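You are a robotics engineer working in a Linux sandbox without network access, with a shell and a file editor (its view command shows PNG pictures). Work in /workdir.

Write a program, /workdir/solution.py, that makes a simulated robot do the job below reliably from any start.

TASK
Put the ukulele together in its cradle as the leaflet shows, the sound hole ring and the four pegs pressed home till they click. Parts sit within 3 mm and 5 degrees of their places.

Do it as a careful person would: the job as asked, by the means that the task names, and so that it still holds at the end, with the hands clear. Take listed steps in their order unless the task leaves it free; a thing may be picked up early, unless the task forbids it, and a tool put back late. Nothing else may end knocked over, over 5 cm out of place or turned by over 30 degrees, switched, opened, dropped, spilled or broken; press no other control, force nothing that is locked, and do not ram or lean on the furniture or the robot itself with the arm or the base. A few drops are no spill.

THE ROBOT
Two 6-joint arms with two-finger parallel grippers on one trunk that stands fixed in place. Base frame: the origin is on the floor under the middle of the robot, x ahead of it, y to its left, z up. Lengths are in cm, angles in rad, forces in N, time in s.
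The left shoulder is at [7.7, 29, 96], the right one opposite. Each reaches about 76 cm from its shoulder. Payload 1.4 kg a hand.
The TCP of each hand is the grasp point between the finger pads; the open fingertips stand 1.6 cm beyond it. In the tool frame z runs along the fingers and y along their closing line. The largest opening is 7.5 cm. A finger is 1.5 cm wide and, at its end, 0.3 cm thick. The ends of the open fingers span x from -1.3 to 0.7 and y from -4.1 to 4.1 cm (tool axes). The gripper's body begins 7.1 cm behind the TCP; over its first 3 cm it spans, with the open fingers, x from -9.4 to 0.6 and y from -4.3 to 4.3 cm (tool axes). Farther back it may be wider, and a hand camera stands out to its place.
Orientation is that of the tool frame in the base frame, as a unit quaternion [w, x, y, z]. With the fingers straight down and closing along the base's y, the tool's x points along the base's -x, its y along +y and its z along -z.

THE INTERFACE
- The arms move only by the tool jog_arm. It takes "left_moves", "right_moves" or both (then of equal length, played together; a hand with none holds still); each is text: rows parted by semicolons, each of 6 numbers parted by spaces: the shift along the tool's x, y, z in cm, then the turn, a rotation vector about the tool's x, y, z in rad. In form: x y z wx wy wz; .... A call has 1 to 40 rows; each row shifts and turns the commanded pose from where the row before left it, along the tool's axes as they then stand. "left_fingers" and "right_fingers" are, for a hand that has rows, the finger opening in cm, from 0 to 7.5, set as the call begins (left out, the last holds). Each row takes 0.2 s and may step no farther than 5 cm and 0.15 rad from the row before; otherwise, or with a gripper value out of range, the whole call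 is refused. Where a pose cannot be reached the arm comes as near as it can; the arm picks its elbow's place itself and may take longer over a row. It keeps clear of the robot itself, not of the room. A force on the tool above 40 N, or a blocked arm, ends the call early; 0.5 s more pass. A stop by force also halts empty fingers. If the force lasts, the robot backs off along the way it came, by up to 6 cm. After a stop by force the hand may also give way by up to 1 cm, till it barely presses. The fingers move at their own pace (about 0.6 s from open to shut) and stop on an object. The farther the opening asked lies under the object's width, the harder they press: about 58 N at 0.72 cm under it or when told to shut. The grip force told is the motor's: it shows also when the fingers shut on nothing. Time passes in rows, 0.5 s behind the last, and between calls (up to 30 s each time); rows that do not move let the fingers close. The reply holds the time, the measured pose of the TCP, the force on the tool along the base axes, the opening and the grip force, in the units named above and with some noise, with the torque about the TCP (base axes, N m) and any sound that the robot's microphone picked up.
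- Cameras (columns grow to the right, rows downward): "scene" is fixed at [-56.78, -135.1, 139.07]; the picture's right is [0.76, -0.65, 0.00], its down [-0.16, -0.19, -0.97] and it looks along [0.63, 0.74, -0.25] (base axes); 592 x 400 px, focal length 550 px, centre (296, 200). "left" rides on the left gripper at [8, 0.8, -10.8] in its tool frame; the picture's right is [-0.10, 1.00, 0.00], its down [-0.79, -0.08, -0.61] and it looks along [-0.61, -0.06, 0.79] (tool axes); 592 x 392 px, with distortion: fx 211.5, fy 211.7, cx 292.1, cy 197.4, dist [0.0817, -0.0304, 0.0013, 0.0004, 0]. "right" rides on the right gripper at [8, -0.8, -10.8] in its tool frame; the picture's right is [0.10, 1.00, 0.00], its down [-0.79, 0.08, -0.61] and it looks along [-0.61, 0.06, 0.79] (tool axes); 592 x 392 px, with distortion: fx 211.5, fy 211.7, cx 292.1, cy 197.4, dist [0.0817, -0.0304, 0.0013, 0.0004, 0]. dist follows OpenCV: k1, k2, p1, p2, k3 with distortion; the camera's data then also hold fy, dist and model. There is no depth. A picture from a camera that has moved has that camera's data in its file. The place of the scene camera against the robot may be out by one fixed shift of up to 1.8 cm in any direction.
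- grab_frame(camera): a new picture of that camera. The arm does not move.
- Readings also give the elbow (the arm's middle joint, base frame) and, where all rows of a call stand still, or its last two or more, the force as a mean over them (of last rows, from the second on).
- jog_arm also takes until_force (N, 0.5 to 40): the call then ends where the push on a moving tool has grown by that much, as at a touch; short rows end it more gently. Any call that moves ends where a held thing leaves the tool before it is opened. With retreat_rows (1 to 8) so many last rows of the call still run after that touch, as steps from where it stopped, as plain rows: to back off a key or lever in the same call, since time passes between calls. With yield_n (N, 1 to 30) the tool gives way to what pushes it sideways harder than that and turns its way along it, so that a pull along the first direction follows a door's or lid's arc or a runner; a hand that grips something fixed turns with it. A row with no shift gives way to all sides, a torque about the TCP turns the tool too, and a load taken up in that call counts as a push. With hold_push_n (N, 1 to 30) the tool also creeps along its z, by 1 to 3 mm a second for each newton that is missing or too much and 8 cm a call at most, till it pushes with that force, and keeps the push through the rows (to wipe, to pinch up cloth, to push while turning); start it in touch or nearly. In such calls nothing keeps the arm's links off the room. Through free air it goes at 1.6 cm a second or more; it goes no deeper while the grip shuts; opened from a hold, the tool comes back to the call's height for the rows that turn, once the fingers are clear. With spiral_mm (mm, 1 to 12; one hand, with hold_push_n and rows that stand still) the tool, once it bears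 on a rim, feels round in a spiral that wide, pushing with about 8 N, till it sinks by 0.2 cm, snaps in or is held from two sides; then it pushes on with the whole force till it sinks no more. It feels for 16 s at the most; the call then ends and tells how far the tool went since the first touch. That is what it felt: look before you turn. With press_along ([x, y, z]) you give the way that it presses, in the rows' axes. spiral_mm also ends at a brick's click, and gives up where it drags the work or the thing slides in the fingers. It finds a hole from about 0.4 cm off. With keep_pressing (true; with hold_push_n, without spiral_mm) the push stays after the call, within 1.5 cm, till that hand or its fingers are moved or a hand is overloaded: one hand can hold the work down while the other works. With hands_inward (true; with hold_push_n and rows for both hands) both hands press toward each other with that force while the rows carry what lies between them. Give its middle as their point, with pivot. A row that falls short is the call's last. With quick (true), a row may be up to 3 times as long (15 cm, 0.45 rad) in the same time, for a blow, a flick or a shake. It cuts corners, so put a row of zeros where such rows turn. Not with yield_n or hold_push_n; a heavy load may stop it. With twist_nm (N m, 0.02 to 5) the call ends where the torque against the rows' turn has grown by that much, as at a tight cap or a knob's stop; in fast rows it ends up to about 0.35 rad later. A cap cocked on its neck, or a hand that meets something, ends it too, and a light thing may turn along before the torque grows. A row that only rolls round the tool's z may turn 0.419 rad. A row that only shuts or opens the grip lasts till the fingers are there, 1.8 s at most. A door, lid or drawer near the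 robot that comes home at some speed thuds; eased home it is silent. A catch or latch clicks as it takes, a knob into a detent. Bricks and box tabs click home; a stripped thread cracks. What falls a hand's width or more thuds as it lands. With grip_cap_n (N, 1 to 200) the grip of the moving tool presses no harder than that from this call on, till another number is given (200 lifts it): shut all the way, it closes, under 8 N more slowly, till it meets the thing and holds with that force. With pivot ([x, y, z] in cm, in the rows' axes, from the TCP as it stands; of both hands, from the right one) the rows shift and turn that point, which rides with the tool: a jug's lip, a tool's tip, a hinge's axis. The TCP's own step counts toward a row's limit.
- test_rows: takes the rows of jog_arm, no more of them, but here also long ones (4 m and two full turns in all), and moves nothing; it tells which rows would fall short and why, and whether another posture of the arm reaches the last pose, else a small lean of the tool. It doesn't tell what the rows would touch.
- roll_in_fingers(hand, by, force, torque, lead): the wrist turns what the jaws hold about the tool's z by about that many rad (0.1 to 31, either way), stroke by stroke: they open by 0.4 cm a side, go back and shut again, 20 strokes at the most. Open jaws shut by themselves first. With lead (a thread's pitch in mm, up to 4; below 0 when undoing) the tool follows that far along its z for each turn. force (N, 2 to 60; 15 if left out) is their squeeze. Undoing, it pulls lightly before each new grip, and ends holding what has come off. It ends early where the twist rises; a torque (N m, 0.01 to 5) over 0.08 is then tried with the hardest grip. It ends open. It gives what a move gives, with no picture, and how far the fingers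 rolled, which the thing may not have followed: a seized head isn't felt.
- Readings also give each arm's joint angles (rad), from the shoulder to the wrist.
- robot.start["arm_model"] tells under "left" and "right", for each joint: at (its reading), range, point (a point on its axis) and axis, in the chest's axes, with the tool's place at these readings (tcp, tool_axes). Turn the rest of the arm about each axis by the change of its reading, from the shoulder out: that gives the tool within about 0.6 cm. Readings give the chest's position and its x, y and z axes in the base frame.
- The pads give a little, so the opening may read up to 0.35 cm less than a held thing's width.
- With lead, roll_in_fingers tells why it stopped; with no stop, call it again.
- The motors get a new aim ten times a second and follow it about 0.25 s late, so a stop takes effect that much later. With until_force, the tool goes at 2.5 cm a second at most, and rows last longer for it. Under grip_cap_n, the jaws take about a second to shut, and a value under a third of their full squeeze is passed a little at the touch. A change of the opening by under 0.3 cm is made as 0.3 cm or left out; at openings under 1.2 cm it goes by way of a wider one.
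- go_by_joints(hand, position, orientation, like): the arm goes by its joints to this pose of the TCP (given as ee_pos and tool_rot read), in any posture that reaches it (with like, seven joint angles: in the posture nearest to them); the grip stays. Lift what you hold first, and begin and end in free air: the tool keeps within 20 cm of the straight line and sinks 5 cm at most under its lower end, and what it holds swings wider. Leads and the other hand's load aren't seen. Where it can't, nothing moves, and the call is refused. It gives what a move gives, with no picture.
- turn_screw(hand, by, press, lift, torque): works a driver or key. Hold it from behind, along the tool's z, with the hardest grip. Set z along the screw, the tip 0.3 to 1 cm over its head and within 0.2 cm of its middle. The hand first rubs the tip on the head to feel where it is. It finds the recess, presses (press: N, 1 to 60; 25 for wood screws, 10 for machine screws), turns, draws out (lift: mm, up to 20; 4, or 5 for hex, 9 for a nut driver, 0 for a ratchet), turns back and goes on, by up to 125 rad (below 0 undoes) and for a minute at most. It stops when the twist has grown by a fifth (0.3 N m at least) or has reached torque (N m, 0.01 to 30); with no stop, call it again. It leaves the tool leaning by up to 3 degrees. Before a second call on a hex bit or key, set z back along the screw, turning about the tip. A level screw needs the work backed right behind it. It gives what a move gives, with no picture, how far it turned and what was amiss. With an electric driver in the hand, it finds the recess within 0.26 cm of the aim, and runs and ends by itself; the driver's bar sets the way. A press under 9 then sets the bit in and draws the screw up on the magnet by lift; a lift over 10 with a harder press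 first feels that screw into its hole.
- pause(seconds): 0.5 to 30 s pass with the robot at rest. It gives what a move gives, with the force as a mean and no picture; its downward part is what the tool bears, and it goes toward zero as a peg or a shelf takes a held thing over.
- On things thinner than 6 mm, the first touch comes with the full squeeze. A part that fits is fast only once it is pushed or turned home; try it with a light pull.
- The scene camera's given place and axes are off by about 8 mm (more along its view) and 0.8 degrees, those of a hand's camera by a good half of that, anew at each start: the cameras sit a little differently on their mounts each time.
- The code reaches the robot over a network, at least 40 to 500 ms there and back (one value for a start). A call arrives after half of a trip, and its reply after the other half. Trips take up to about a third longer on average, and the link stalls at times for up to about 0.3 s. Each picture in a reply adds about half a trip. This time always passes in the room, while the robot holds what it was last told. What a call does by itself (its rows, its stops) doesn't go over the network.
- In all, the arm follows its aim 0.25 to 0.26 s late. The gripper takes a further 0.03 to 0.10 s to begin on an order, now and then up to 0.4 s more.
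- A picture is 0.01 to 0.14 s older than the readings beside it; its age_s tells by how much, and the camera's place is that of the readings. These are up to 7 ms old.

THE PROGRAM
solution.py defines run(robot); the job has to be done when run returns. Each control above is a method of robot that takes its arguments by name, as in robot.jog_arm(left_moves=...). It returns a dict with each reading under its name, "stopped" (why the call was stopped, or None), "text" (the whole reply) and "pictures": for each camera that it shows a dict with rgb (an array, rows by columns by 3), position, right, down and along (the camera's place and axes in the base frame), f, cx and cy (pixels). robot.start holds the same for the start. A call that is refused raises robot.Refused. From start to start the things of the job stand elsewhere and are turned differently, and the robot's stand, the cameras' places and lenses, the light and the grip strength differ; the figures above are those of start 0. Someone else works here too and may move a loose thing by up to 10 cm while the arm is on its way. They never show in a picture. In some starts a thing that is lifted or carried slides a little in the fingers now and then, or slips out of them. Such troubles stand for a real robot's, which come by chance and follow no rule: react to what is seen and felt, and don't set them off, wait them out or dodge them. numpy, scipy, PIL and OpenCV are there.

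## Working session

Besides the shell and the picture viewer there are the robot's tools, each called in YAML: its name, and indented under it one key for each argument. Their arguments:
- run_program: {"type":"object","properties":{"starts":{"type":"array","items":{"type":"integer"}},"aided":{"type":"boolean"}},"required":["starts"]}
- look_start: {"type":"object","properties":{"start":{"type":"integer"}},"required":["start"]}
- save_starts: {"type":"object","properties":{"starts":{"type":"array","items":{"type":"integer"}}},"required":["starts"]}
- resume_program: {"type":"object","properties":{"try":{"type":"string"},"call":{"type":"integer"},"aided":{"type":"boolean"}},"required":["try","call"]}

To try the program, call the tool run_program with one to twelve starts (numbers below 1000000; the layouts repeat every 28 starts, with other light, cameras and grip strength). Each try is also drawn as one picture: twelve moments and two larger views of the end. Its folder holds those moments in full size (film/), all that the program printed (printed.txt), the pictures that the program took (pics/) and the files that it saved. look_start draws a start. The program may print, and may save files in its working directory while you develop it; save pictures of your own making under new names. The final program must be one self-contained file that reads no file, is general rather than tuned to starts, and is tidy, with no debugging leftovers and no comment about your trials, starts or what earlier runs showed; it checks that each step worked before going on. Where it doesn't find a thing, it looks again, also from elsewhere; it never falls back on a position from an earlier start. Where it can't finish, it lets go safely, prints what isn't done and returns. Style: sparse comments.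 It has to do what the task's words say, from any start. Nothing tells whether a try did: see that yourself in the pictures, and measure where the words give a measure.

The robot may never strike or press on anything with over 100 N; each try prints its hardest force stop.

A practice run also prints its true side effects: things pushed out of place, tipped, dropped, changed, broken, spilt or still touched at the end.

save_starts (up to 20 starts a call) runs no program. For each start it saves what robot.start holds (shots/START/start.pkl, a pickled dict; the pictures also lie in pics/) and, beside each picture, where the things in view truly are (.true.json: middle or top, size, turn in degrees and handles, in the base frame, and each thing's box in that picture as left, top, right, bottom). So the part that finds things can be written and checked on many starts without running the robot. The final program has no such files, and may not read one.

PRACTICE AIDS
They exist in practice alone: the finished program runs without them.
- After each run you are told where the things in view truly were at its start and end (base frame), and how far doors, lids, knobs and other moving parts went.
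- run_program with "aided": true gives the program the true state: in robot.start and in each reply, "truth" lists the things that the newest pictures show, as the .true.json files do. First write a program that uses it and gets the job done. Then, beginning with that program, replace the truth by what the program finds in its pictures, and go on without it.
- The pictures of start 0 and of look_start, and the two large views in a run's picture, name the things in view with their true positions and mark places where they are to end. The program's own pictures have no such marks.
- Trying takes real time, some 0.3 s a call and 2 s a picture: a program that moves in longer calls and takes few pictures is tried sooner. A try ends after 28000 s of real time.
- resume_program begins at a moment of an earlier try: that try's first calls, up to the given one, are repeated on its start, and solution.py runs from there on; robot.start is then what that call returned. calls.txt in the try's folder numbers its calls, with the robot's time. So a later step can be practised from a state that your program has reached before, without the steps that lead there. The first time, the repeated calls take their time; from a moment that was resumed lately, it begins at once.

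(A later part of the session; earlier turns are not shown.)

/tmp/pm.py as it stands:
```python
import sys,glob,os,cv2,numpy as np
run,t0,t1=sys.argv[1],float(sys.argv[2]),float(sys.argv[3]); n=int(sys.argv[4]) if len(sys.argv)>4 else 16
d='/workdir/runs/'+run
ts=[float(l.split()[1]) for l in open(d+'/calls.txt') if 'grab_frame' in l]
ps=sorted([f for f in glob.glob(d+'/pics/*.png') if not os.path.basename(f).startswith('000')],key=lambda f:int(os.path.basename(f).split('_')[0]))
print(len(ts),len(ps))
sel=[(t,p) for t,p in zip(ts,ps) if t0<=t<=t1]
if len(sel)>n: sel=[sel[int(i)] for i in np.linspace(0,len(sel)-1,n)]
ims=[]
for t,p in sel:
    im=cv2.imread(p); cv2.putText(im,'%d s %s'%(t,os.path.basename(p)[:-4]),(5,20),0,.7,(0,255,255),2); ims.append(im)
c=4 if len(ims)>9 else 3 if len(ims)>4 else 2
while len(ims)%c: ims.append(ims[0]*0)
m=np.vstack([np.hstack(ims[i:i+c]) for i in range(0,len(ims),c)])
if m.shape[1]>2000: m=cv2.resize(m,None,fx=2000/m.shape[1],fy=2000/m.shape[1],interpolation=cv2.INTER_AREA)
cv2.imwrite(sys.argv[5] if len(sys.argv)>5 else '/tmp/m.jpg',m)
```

View /tmp/m1.jpg

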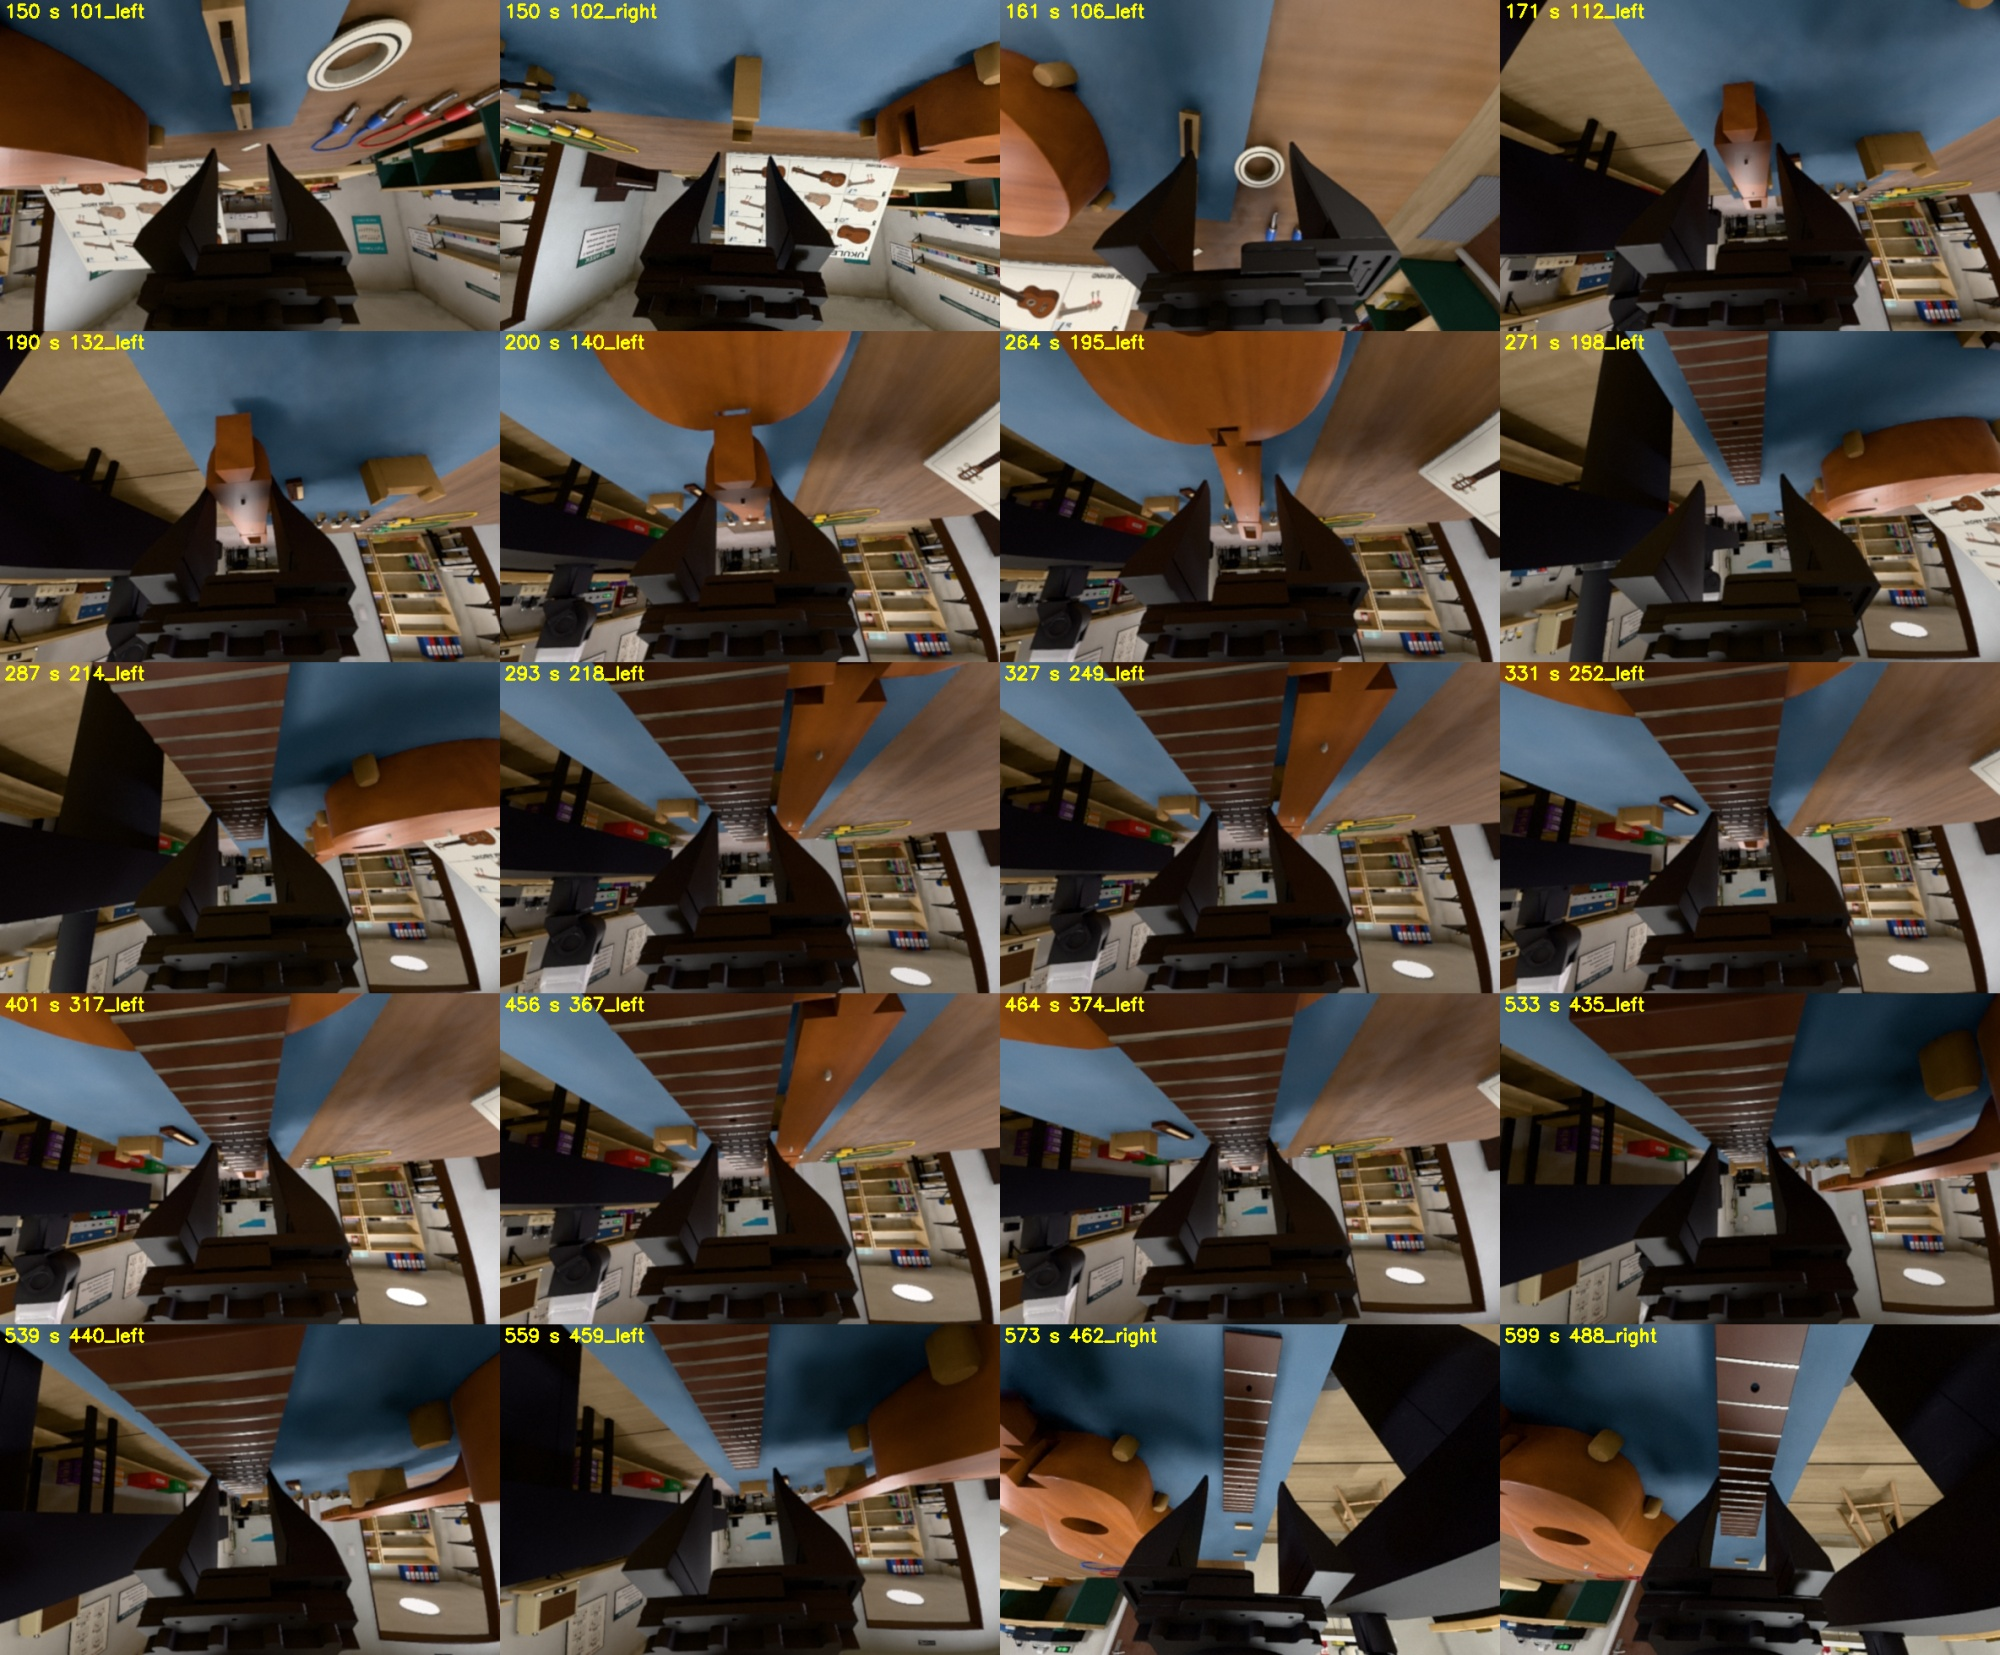

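```bash
cd /workdir/runs; python /tmp/pm.py 052_start1011 255 300 4 /tmp/m1.jpg; python /tmp/pm.py 052_start1011 595 1000 12 /tmp/m4.jpg; python - <<'E'
import cv2,numpy as np
d='/workdir/runs/052_start1011/pics/'
ims=[cv2.resize(cv2.imread(d+n+'.png')[y:y+200,x:x+260],None,fx=3,fy=3,interpolation=cv2.INTER_CUBIC) for n,x,y in (('195_left',160,60),('218_left',260,0),('367_left',260,0),('462_right',0,80))]
cv2.imwrite('/tmp/m1.jpg',np.vstack([np.hstack(ims[:2]),np.hstack(ims[2:])]))
E
```

```text
254 254
254 254
```

View /tmp/m1.jpg

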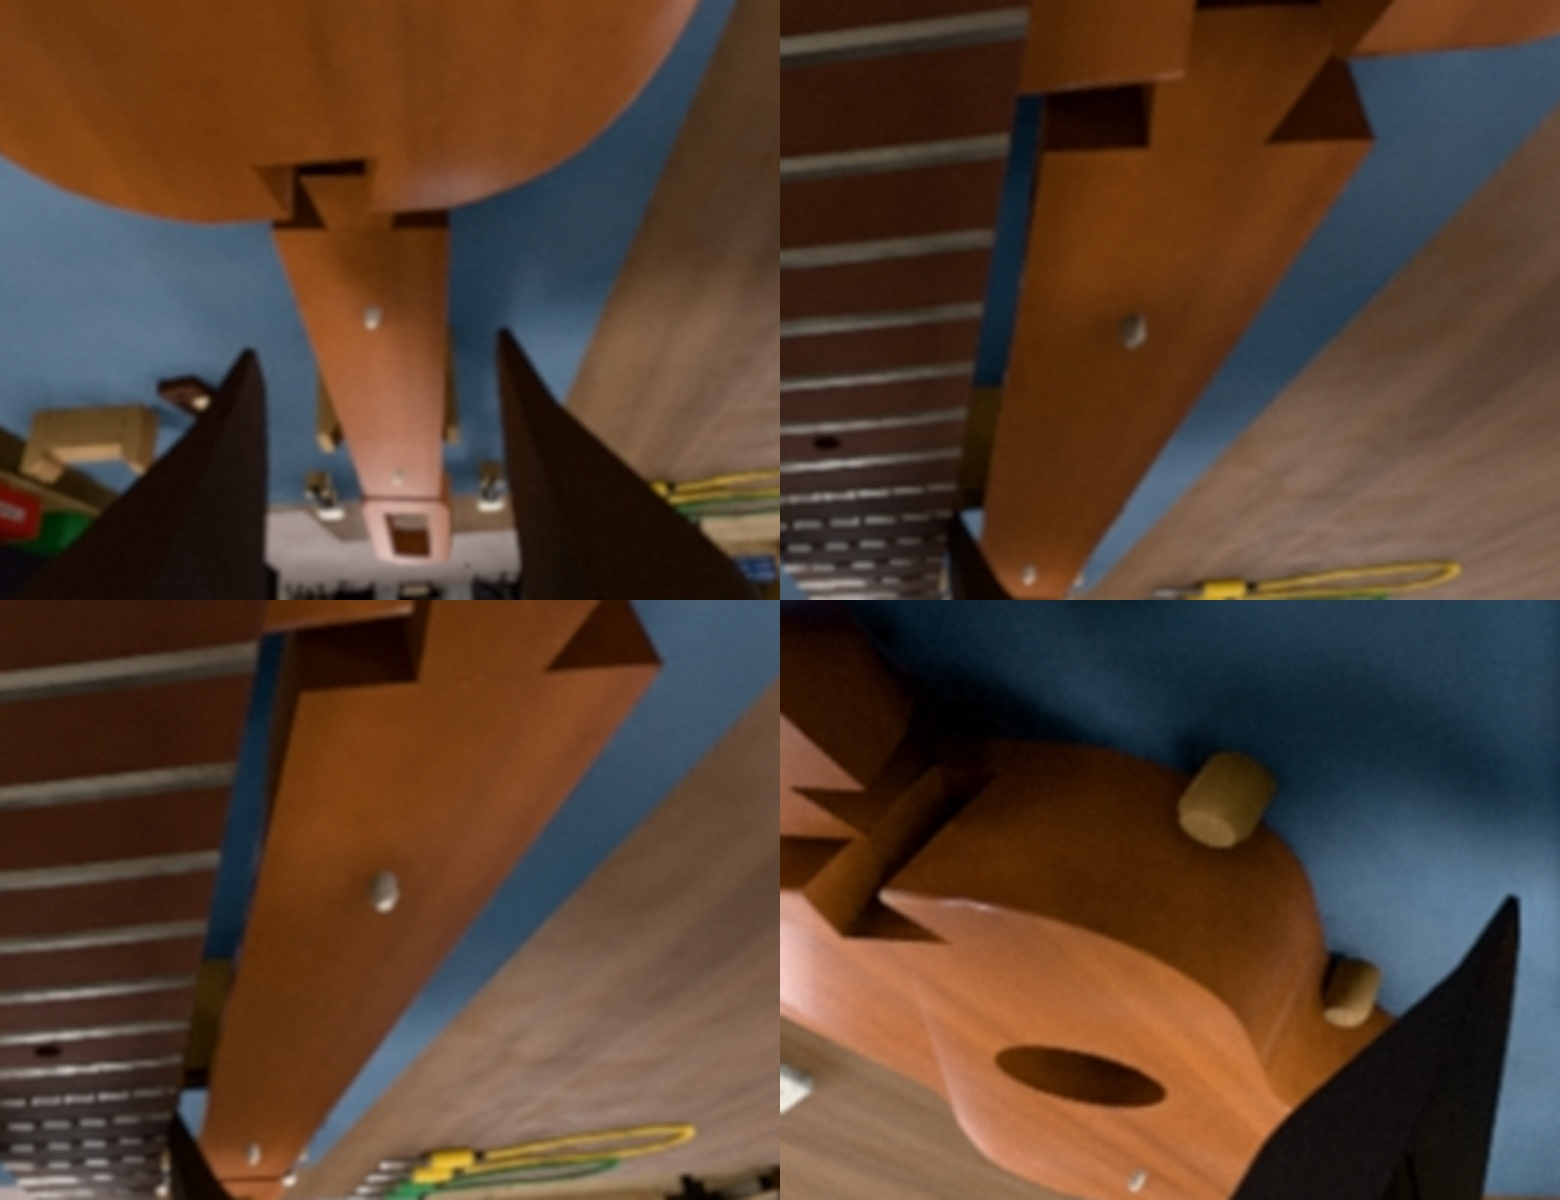

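View /tmp/m4.jpg

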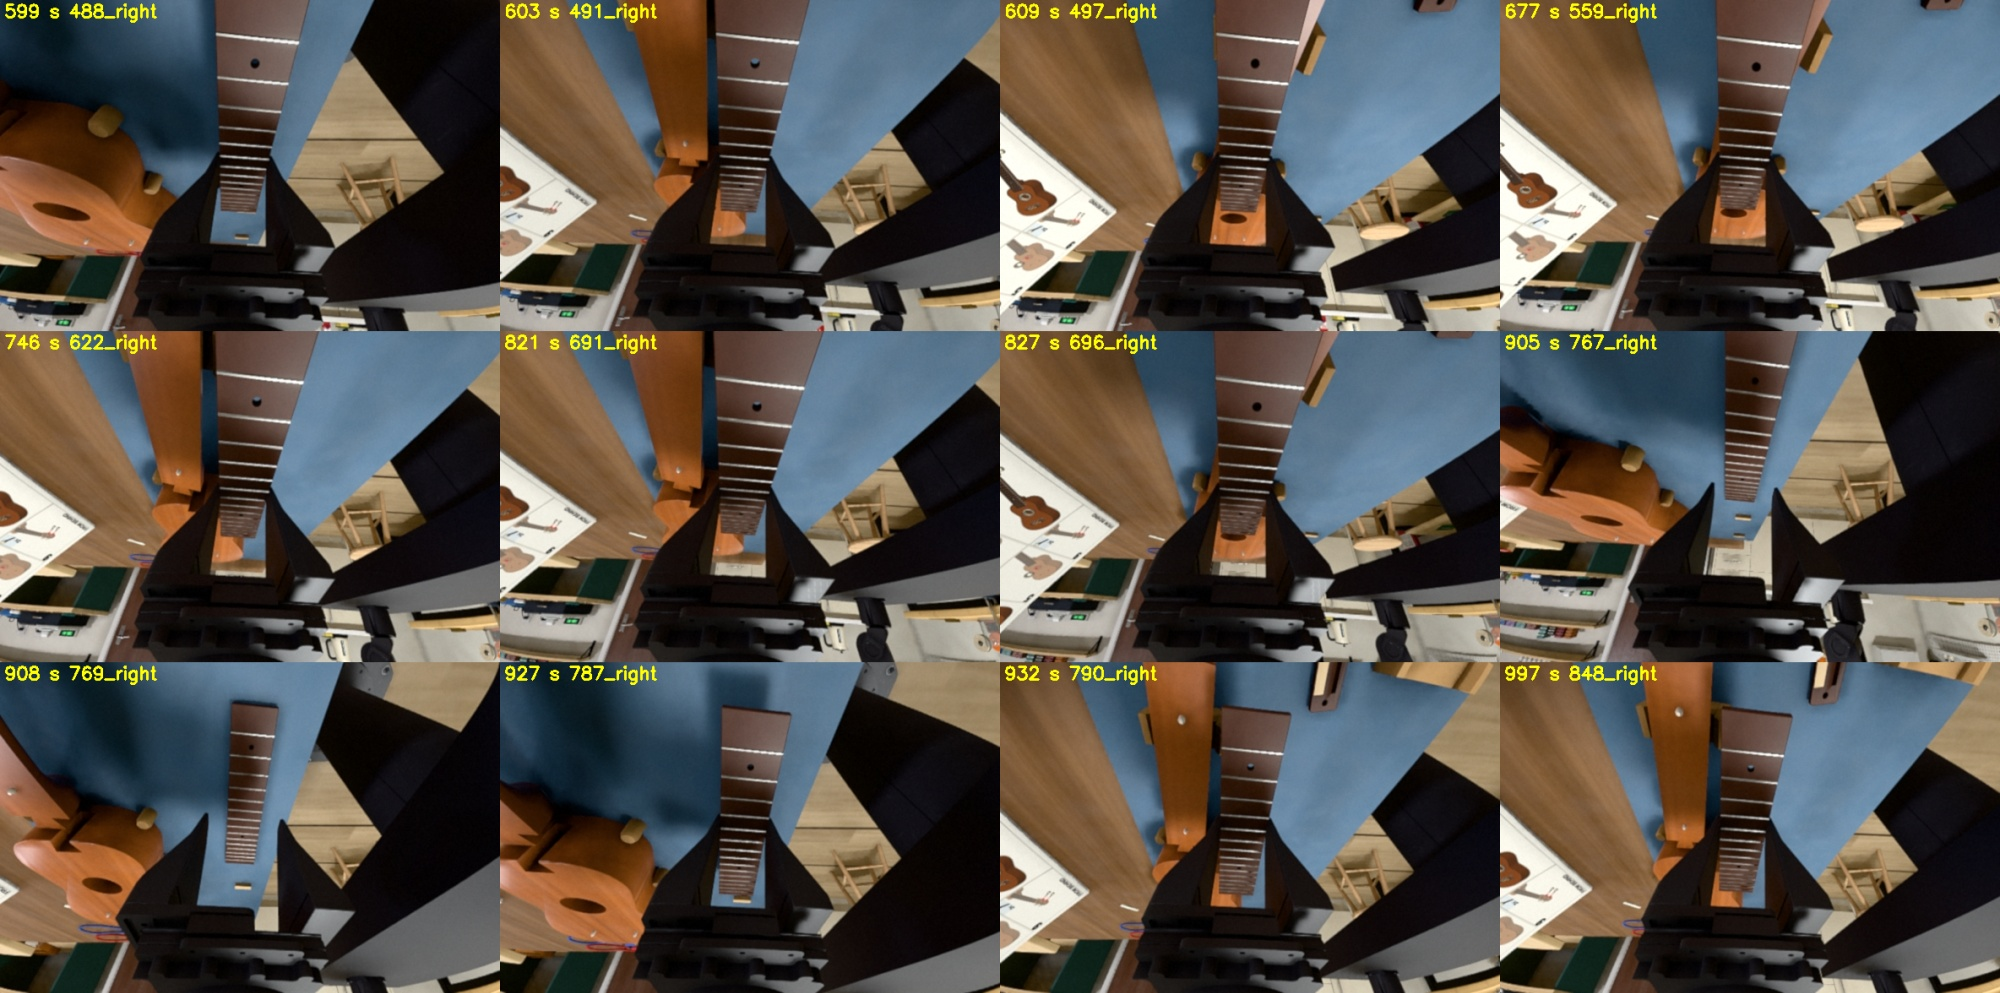

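```bash
cd /workdir/dev; sed -n 1,135p src/f_parts.py; grep -n "def neck_shape" -A32 src/b_shapes.py;  grep -n "def body_shape" -A22 src/b_shapes.py
```

```text
# ---------------------------------------------------------------- the kit

PADS = np.array([0, 0, 1.2])
STRIPS, THIN = ('nut', 'saddle'), ('nut', 'saddle', 'peg')
HALF_TURNS = [pose(turn=rot(np.pi * axis)) for axis in (0 * Z, Z, X, Y)]
RESTING = {kind: [rot(angle * DEG * X) for angle in dict(neck=[5], nut=[0, 90], saddle=[0, 90]).get(kind, [0])] for kind in SHAPES}
# A peg lies on its rest, or its button has slid off to one side.
PEG_LIES = [np.eye(4)] + [turned_about(-1.2 * X, rot(side * 8 * DEG * Z) @ rot(-6 * DEG * Y) @ rot(side * 72 * DEG * X)) for side in (-1, 1)]
HOLDERS = dict(neck=[pose((-16.5, -17.95, NECK_DEPTH))], fretboard=[pose((-18, 19.41, .8))], nut=[pose((-3.5, 20.5, .75))],
               saddle=[pose((4, 20.5, .75))], peg=[pose((x, -44.4, 1.6), rot(np.pi / 2 * Z)) @ T for T in PEG_LIES for x in PEG_RESTS])
NUT_TILT = 8 * DEG * X
SYMMETRIES = dict(ring=[pose(turn=rot(a * DEG * Z)) for a in range(0, 360, 15)], peg=HALF_TURNS[::2], nut=HALF_TURNS[:2], saddle=HALF_TURNS[:2])


class Part(Thing):
    def __init__(self, kind):
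        super().__init__(kind, SHAPES[kind])
        self.found, self.flat, self.handled, self.seat = False, False, False, None
        self.last_seen, self.not_at, self.tried, self.put_off = None, [], [], 0
        self.middle = (self.shape.low + self.shape.high) / 2

    def doubt(self, shift, turn, upright=True):
        """Covariance of the pose from deviations about the part's middle, in the axes it is given in or its own."""
        R = self.T[:3, :3].T if upright else np.eye(3)
        A = np.block([[R, np.cross(np.eye(3), self.middle) @ R], [np.zeros((3, 3)), R]])
        return A @ spread(shift, turn) @ A.T

    def loosen(self, shift, turn):
        """Allows for a move; a part that lies flat can only slide."""
        freedom = .08 if self.flat else 1
        self.cov = self.cov + self.doubt((shift, shift, shift * freedom), (turn * freedom, turn * freedom, turn))

    def slide(self, shift, turn):
        """Covariance of the pose of a part that may have slid between the pads."""
        R = self.T[:3, :3].T
        A = np.block([[R, R @ np.cross(np.eye(3), PADS - self.T[:3, 3])], [np.zeros((3, 3)), R]])
        return A @ spread((shift, .03, shift), (.6, turn, .6)) @ A.T

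    def expect(self, watched):
        """Allows for what the part may have done since the last picture."""
        if self.riding:
            self.cov = self.slide(.08, 2.5) if self.masked else self.slide(.04, .35) if self.name == 'peg' else self.cov + self.slide(.1, 4)
        elif self.name == 'body':
            self.move_to(step(.7 * gap(np.eye(4), self.T) * (1, 1, 0, 0, 0, 1)))
            self.cov = spread((.1, .1, .01), (.03, .1, 1)) if watched else spread((.05, .05, .01), (.03, .05, .2))
        elif self.seat:
            yaw = np.clip(gap(self.seat.T, self.T)[5], -3 * DEG, 3 * DEG)
            self.move_to(self.seat.T @ pose(turn=rot(yaw * Z)))
            self.cov = spread((.04, .08, .03), (.2, .6, 2) if watched else (.15, .5, .3))
        else:
            self.loosen(*((.1, 1.) if watched else (.02, .2)))

    @property
    def masked(self):
        """Whether it is held so that the fingers hide too much of it for a wide search."""
        return self.riding and (self.name == 'nut' or self.name == 'saddle' and abs(self.T[1, 0]) > .7)

    @property
    def points(self):
        return apply(self.T, self.shape.points)

    @property
    def place(self):
        return apply(self.T, self.middle)

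    def floor(self):
        """The height of the board or the table, if all of the part is over one of them."""
        over = (abs(self.points[:, :2] - (-6.5, -14)) < (16, 40)).all(1)
        return 0 if over.all() else None if over.any() else TABLE_Z


# How far a part may seem off its place, along the seat's axes and in degrees: to be home, and to be on its way there.
HOME = dict(fretboard=(.4, .45, .22, 3), nut=(.16, .3, .2, 10), bridge=(.35, .35, .22, 4), saddle=(.35, .3, .2, 8))
STARTED = dict(neck=(1, .6, 3, 9), fretboard=(.25, .3, .42, 3), nut=(1.6, .25, .4, 12), ring=(.3, .3, .75, 7),
               bridge=(.25, .25, .42, 5), saddle=(.25, .2, .4, 8), peg=(4.5, .8, .8, 20))


class Seat:
    """Where a part belongs on its carrier. It goes in along `way` and engages `entry` cm before it is home.
    `probes` are the points of the part that have to meet. `felt` tells that it was felt or heard to go home."""

    def __init__(self, kind, carrier, T, entry, probes, way=-Z):
        self.kind, self.carrier, self.local, self.entry = kind, carrier, T, entry
        self.probes, self.local_way = np.array(probes, float), way
        self.part, self.felt, self.presses = None, False, 0

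    @property
    def T(self):
        return self.carrier.T @ self.local

    @property
    def way(self):
        return self.T[:3, :3] @ self.local_way

    def turn_of(self, T):
        """Of the ways round that the part may sit, the nearest to a pose."""
        return min(SYMMETRIES.get(self.kind, [np.eye(4)]), key=lambda turn: norm(gap(self.T @ turn, T)[3:]))

    def misfit(self, part):
        """How far a part's middle is off its place along the seat's axes, and by how many degrees it is turned."""
        angles = gap(self.T @ self.turn_of(part.T), part.T)[3:] * (1, 1, self.kind != 'ring')
        return np.r_[apply(inv(self.T), part.place) - part.middle, norm(angles) / DEG]

    def holds(self, part, limits=STARTED):
        return (abs(self.misfit(part)) < limits[self.kind]).all()

    def hanging(self, peg):
        """The pose of a peg that sits in this hole as deep as it seems to, drooping a little."""
        left = -self.misfit(peg)[0]
        droop = np.interp(left, (2.2, 2.85, 3.3), (1, 5, 9)) * DEG
        return self.T @ turned_about(-3.8 * X, rot(-droop * Y)) @ pose(-left * X) @ self.turn_of(peg.T)


def seats_of(body, neck, bridge):
    """In the leaflet's order."""
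    seats = [Seat('neck', body, pose((0, -12, TOP)), NECK_DEPTH, [(0, 0, -NECK_DEPTH), (0, 1.5, -NECK_DEPTH)]),
             Seat('fretboard', neck, pose(), .52, [(0, y, 0) for y in NECK_PINS]),
             Seat('nut', neck, pose((0, np.mean(GROOVE), -.32)), .84, [(-1.8, 0, 0), (1.8, 0, 0)]),
             Seat('ring', body, pose((0, SOUND_HOLE_Y, TOP)), .78, [(0, 0, -.78)]),
             Seat('bridge', body, pose((0, BRIDGE_PIN[1], TOP)), .52, [(-BRIDGE_PIN[0], 0, 0), (BRIDGE_PIN[0], 0, 0)]),
             Seat('saddle', bridge, pose((0, -.51, .3)), .5, [(-2.2, 0, 0), (2.2, 0, 0)])]
    for k in (0, 2, 1, 3):
        T = pose((0, PEG_HOLES[k], PEG_HOLE_Z)) @ HALF_TURNS[k % 2] @ pose((4.38 - HEAD_HALF) * X)
        seats.append(Seat('peg', neck, T, 4.38, [(0, 0, 0)], X))
    return seats


class Grasps:
    """Poses of the tool in a part's axes, with the part's width between the pads, a cost, the part's axis that
    points up, and whether the grasp serves to fit the part. The hand may approach askew, with a wider span:
    the closing fingers then turn a light part in line."""

    def __init__(self, kind):
        self.rows = []
        getattr(self, kind)()
185:def neck_shape():
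186-    """Origin: the middle of the shoulder's top edge."""
187-    def section(y, half, side, depth, foot, top=0.):
188-        return level(mirrored([(half, top), (half, -side), (.8 * half + .2 * foot, -.4 * side - .6 * depth), (foot, -depth)]), y)[:, [0, 2, 1]]
189-
190-    wide, narrow, thick, floor = v(2.2), v(1.81), v(1.82), v(-0.32)
191-    half = lambda y: wide + (narrow - wide) * y / GROOVE[0]
192-    s = Shape().loft([section(0, wide, v(0.87), NECK_DEPTH, v(0.65)), section(-1.5, half(-1.5), v(0.56), NECK_DEPTH, v(0.9)),
193-                      section(-3.2, half(-3.2), v(0.66), v(1.53), v(0.9)), section(-5, half(-5), v(0.48), v(1.28), v(1)),
194-                      section(GROOVE[0], narrow, v(0.28), v(1.57), v(0.57))], WOOD)
195-    s.prism(mirrored([(v(1.15), 1.5), (v(0.77), 0)]), -NECK_DEPTH, 0, WOOD)
196-    s.box(-narrow, narrow, GROOVE[1], GROOVE[0], -thick, floor, WOOD)
197-    head = mirrored([(narrow, GROOVE[1]), (HEAD_HALF, v(-19.85)), (HEAD_HALF, v(-28.94)), (v(0.74), -30)])
198-    half_slot, y0, y1 = v(1.19), v(-20.19), v(-28.37)
199-    s.prism(head, -thick, 0, WOOD, mirrored([(half_slot - .25, y0), (half_slot, y0 - .25), (half_slot, y1 + .25), (half_slot - .25, y1)]))
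200-    for k, y in enumerate(PEG_HOLES):
201-        side = 1 if k % 2 else -1
202-        bushing, bore = (level(circle(r, y, PEG_HOLE_Z), side * HEAD_HALF)[:, [2, 0, 1]] for r in (v(0.58), v(0.36)))
203-        s.mark(bushing, side * X, BRASS, bore).mark(bore, side * X, DARK)
204-    return s.pin(0, NECK_PINS[0], 0).pin(0, NECK_PINS[1], 0).done()
205-
206-
207-def fretboard_shape():
208-    """Origin: on the underside, over the neck's origin."""
209-    end, top = v(-17.91), v(0.52)
210-    s = Shape().prism(mirrored([(v(2.26), end + 21), (v(1.78), end)]), 0, top, ROSE)
211-    for y in NECK_PINS:
212-        s.mark(level(circle(v(0.22), 0, y), top), Z, DARK)
213-    s.bold, half = sum(map(len, s.edges)), .07
214-    for y in v(-17.92) + v(34.57) * (1 - 2 ** (-np.arange(1, 16) / 12)):
215-        s.mark(level(rectangle(-1.75, 1.75, y - half, y + half), top + .04), Z, BONE)
216-    return s.done()
217-
145:def body_shape():
146-    side = rounded(np.array([
147-        (.5, v(11.84)), (2, v(11.74)), (3.6, v(11.41)), (5, v(10.77)), (v(6.34), 9.8), (v(7.35), 8.4), (v(7.82), 6.8),
148-        (v(7.98), 5.2), (v(7.63), 3.5), (v(7.05), 1.8), (v(6.25), 0), (v(5.39), -1.4), (v(5.1), -2.7), (v(5.49), -4.2),
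149-        (v(5.79), -6), (v(6.13), -7.8), (v(5.81), -9.2), (v(5.2), -10.4), (4.1, v(-11.36)), (2.8, v(-11.9)), (2, -12)]))
150-    s = Shape().prism(mirrored(side), 0, TOP - NECK_DEPTH, WOOD)
151-    s.prism(mirrored(np.r_[side, [(v(0.79), -12), (v(1.19), v(-10.41))]]), TOP - NECK_DEPTH, TOP, WOOD)
152-    s.mark(level(circle(v(2.12), 0, SOUND_HOLE_Y, 24), TOP), Z, DARK)
153-    return s.pin(BRIDGE_PIN[0], BRIDGE_PIN[1], TOP).pin(-BRIDGE_PIN[0], BRIDGE_PIN[1], TOP).done()
154-
155-
156-def cradle_shape():
157-    s, height, radius = Shape(), v(2.12), v(0.73)
158-    for x, y in ((v(6.21), v(-2.2)), (v(5.64), v(-11.33)), (v(6.91), v(10.54))):
159-        s.prism(circle(radius, x, y), 0, height, MAPLE).prism(circle(radius, -x, y), 0, height, MAPLE)
160-    return s.done()
161-
162-
163-def crutch_shape(x, y0, y1, outer, inner, seat, top):
164-    outline = mirrored([(outer, 0), (outer, top), (inner, top), (inner, seat)]) + (x, 0)
165-    return Shape().loft([level(outline, y)[:, [0, 2, 1]] for y in (y0, y1)], MAPLE).done()
166-
167-
```

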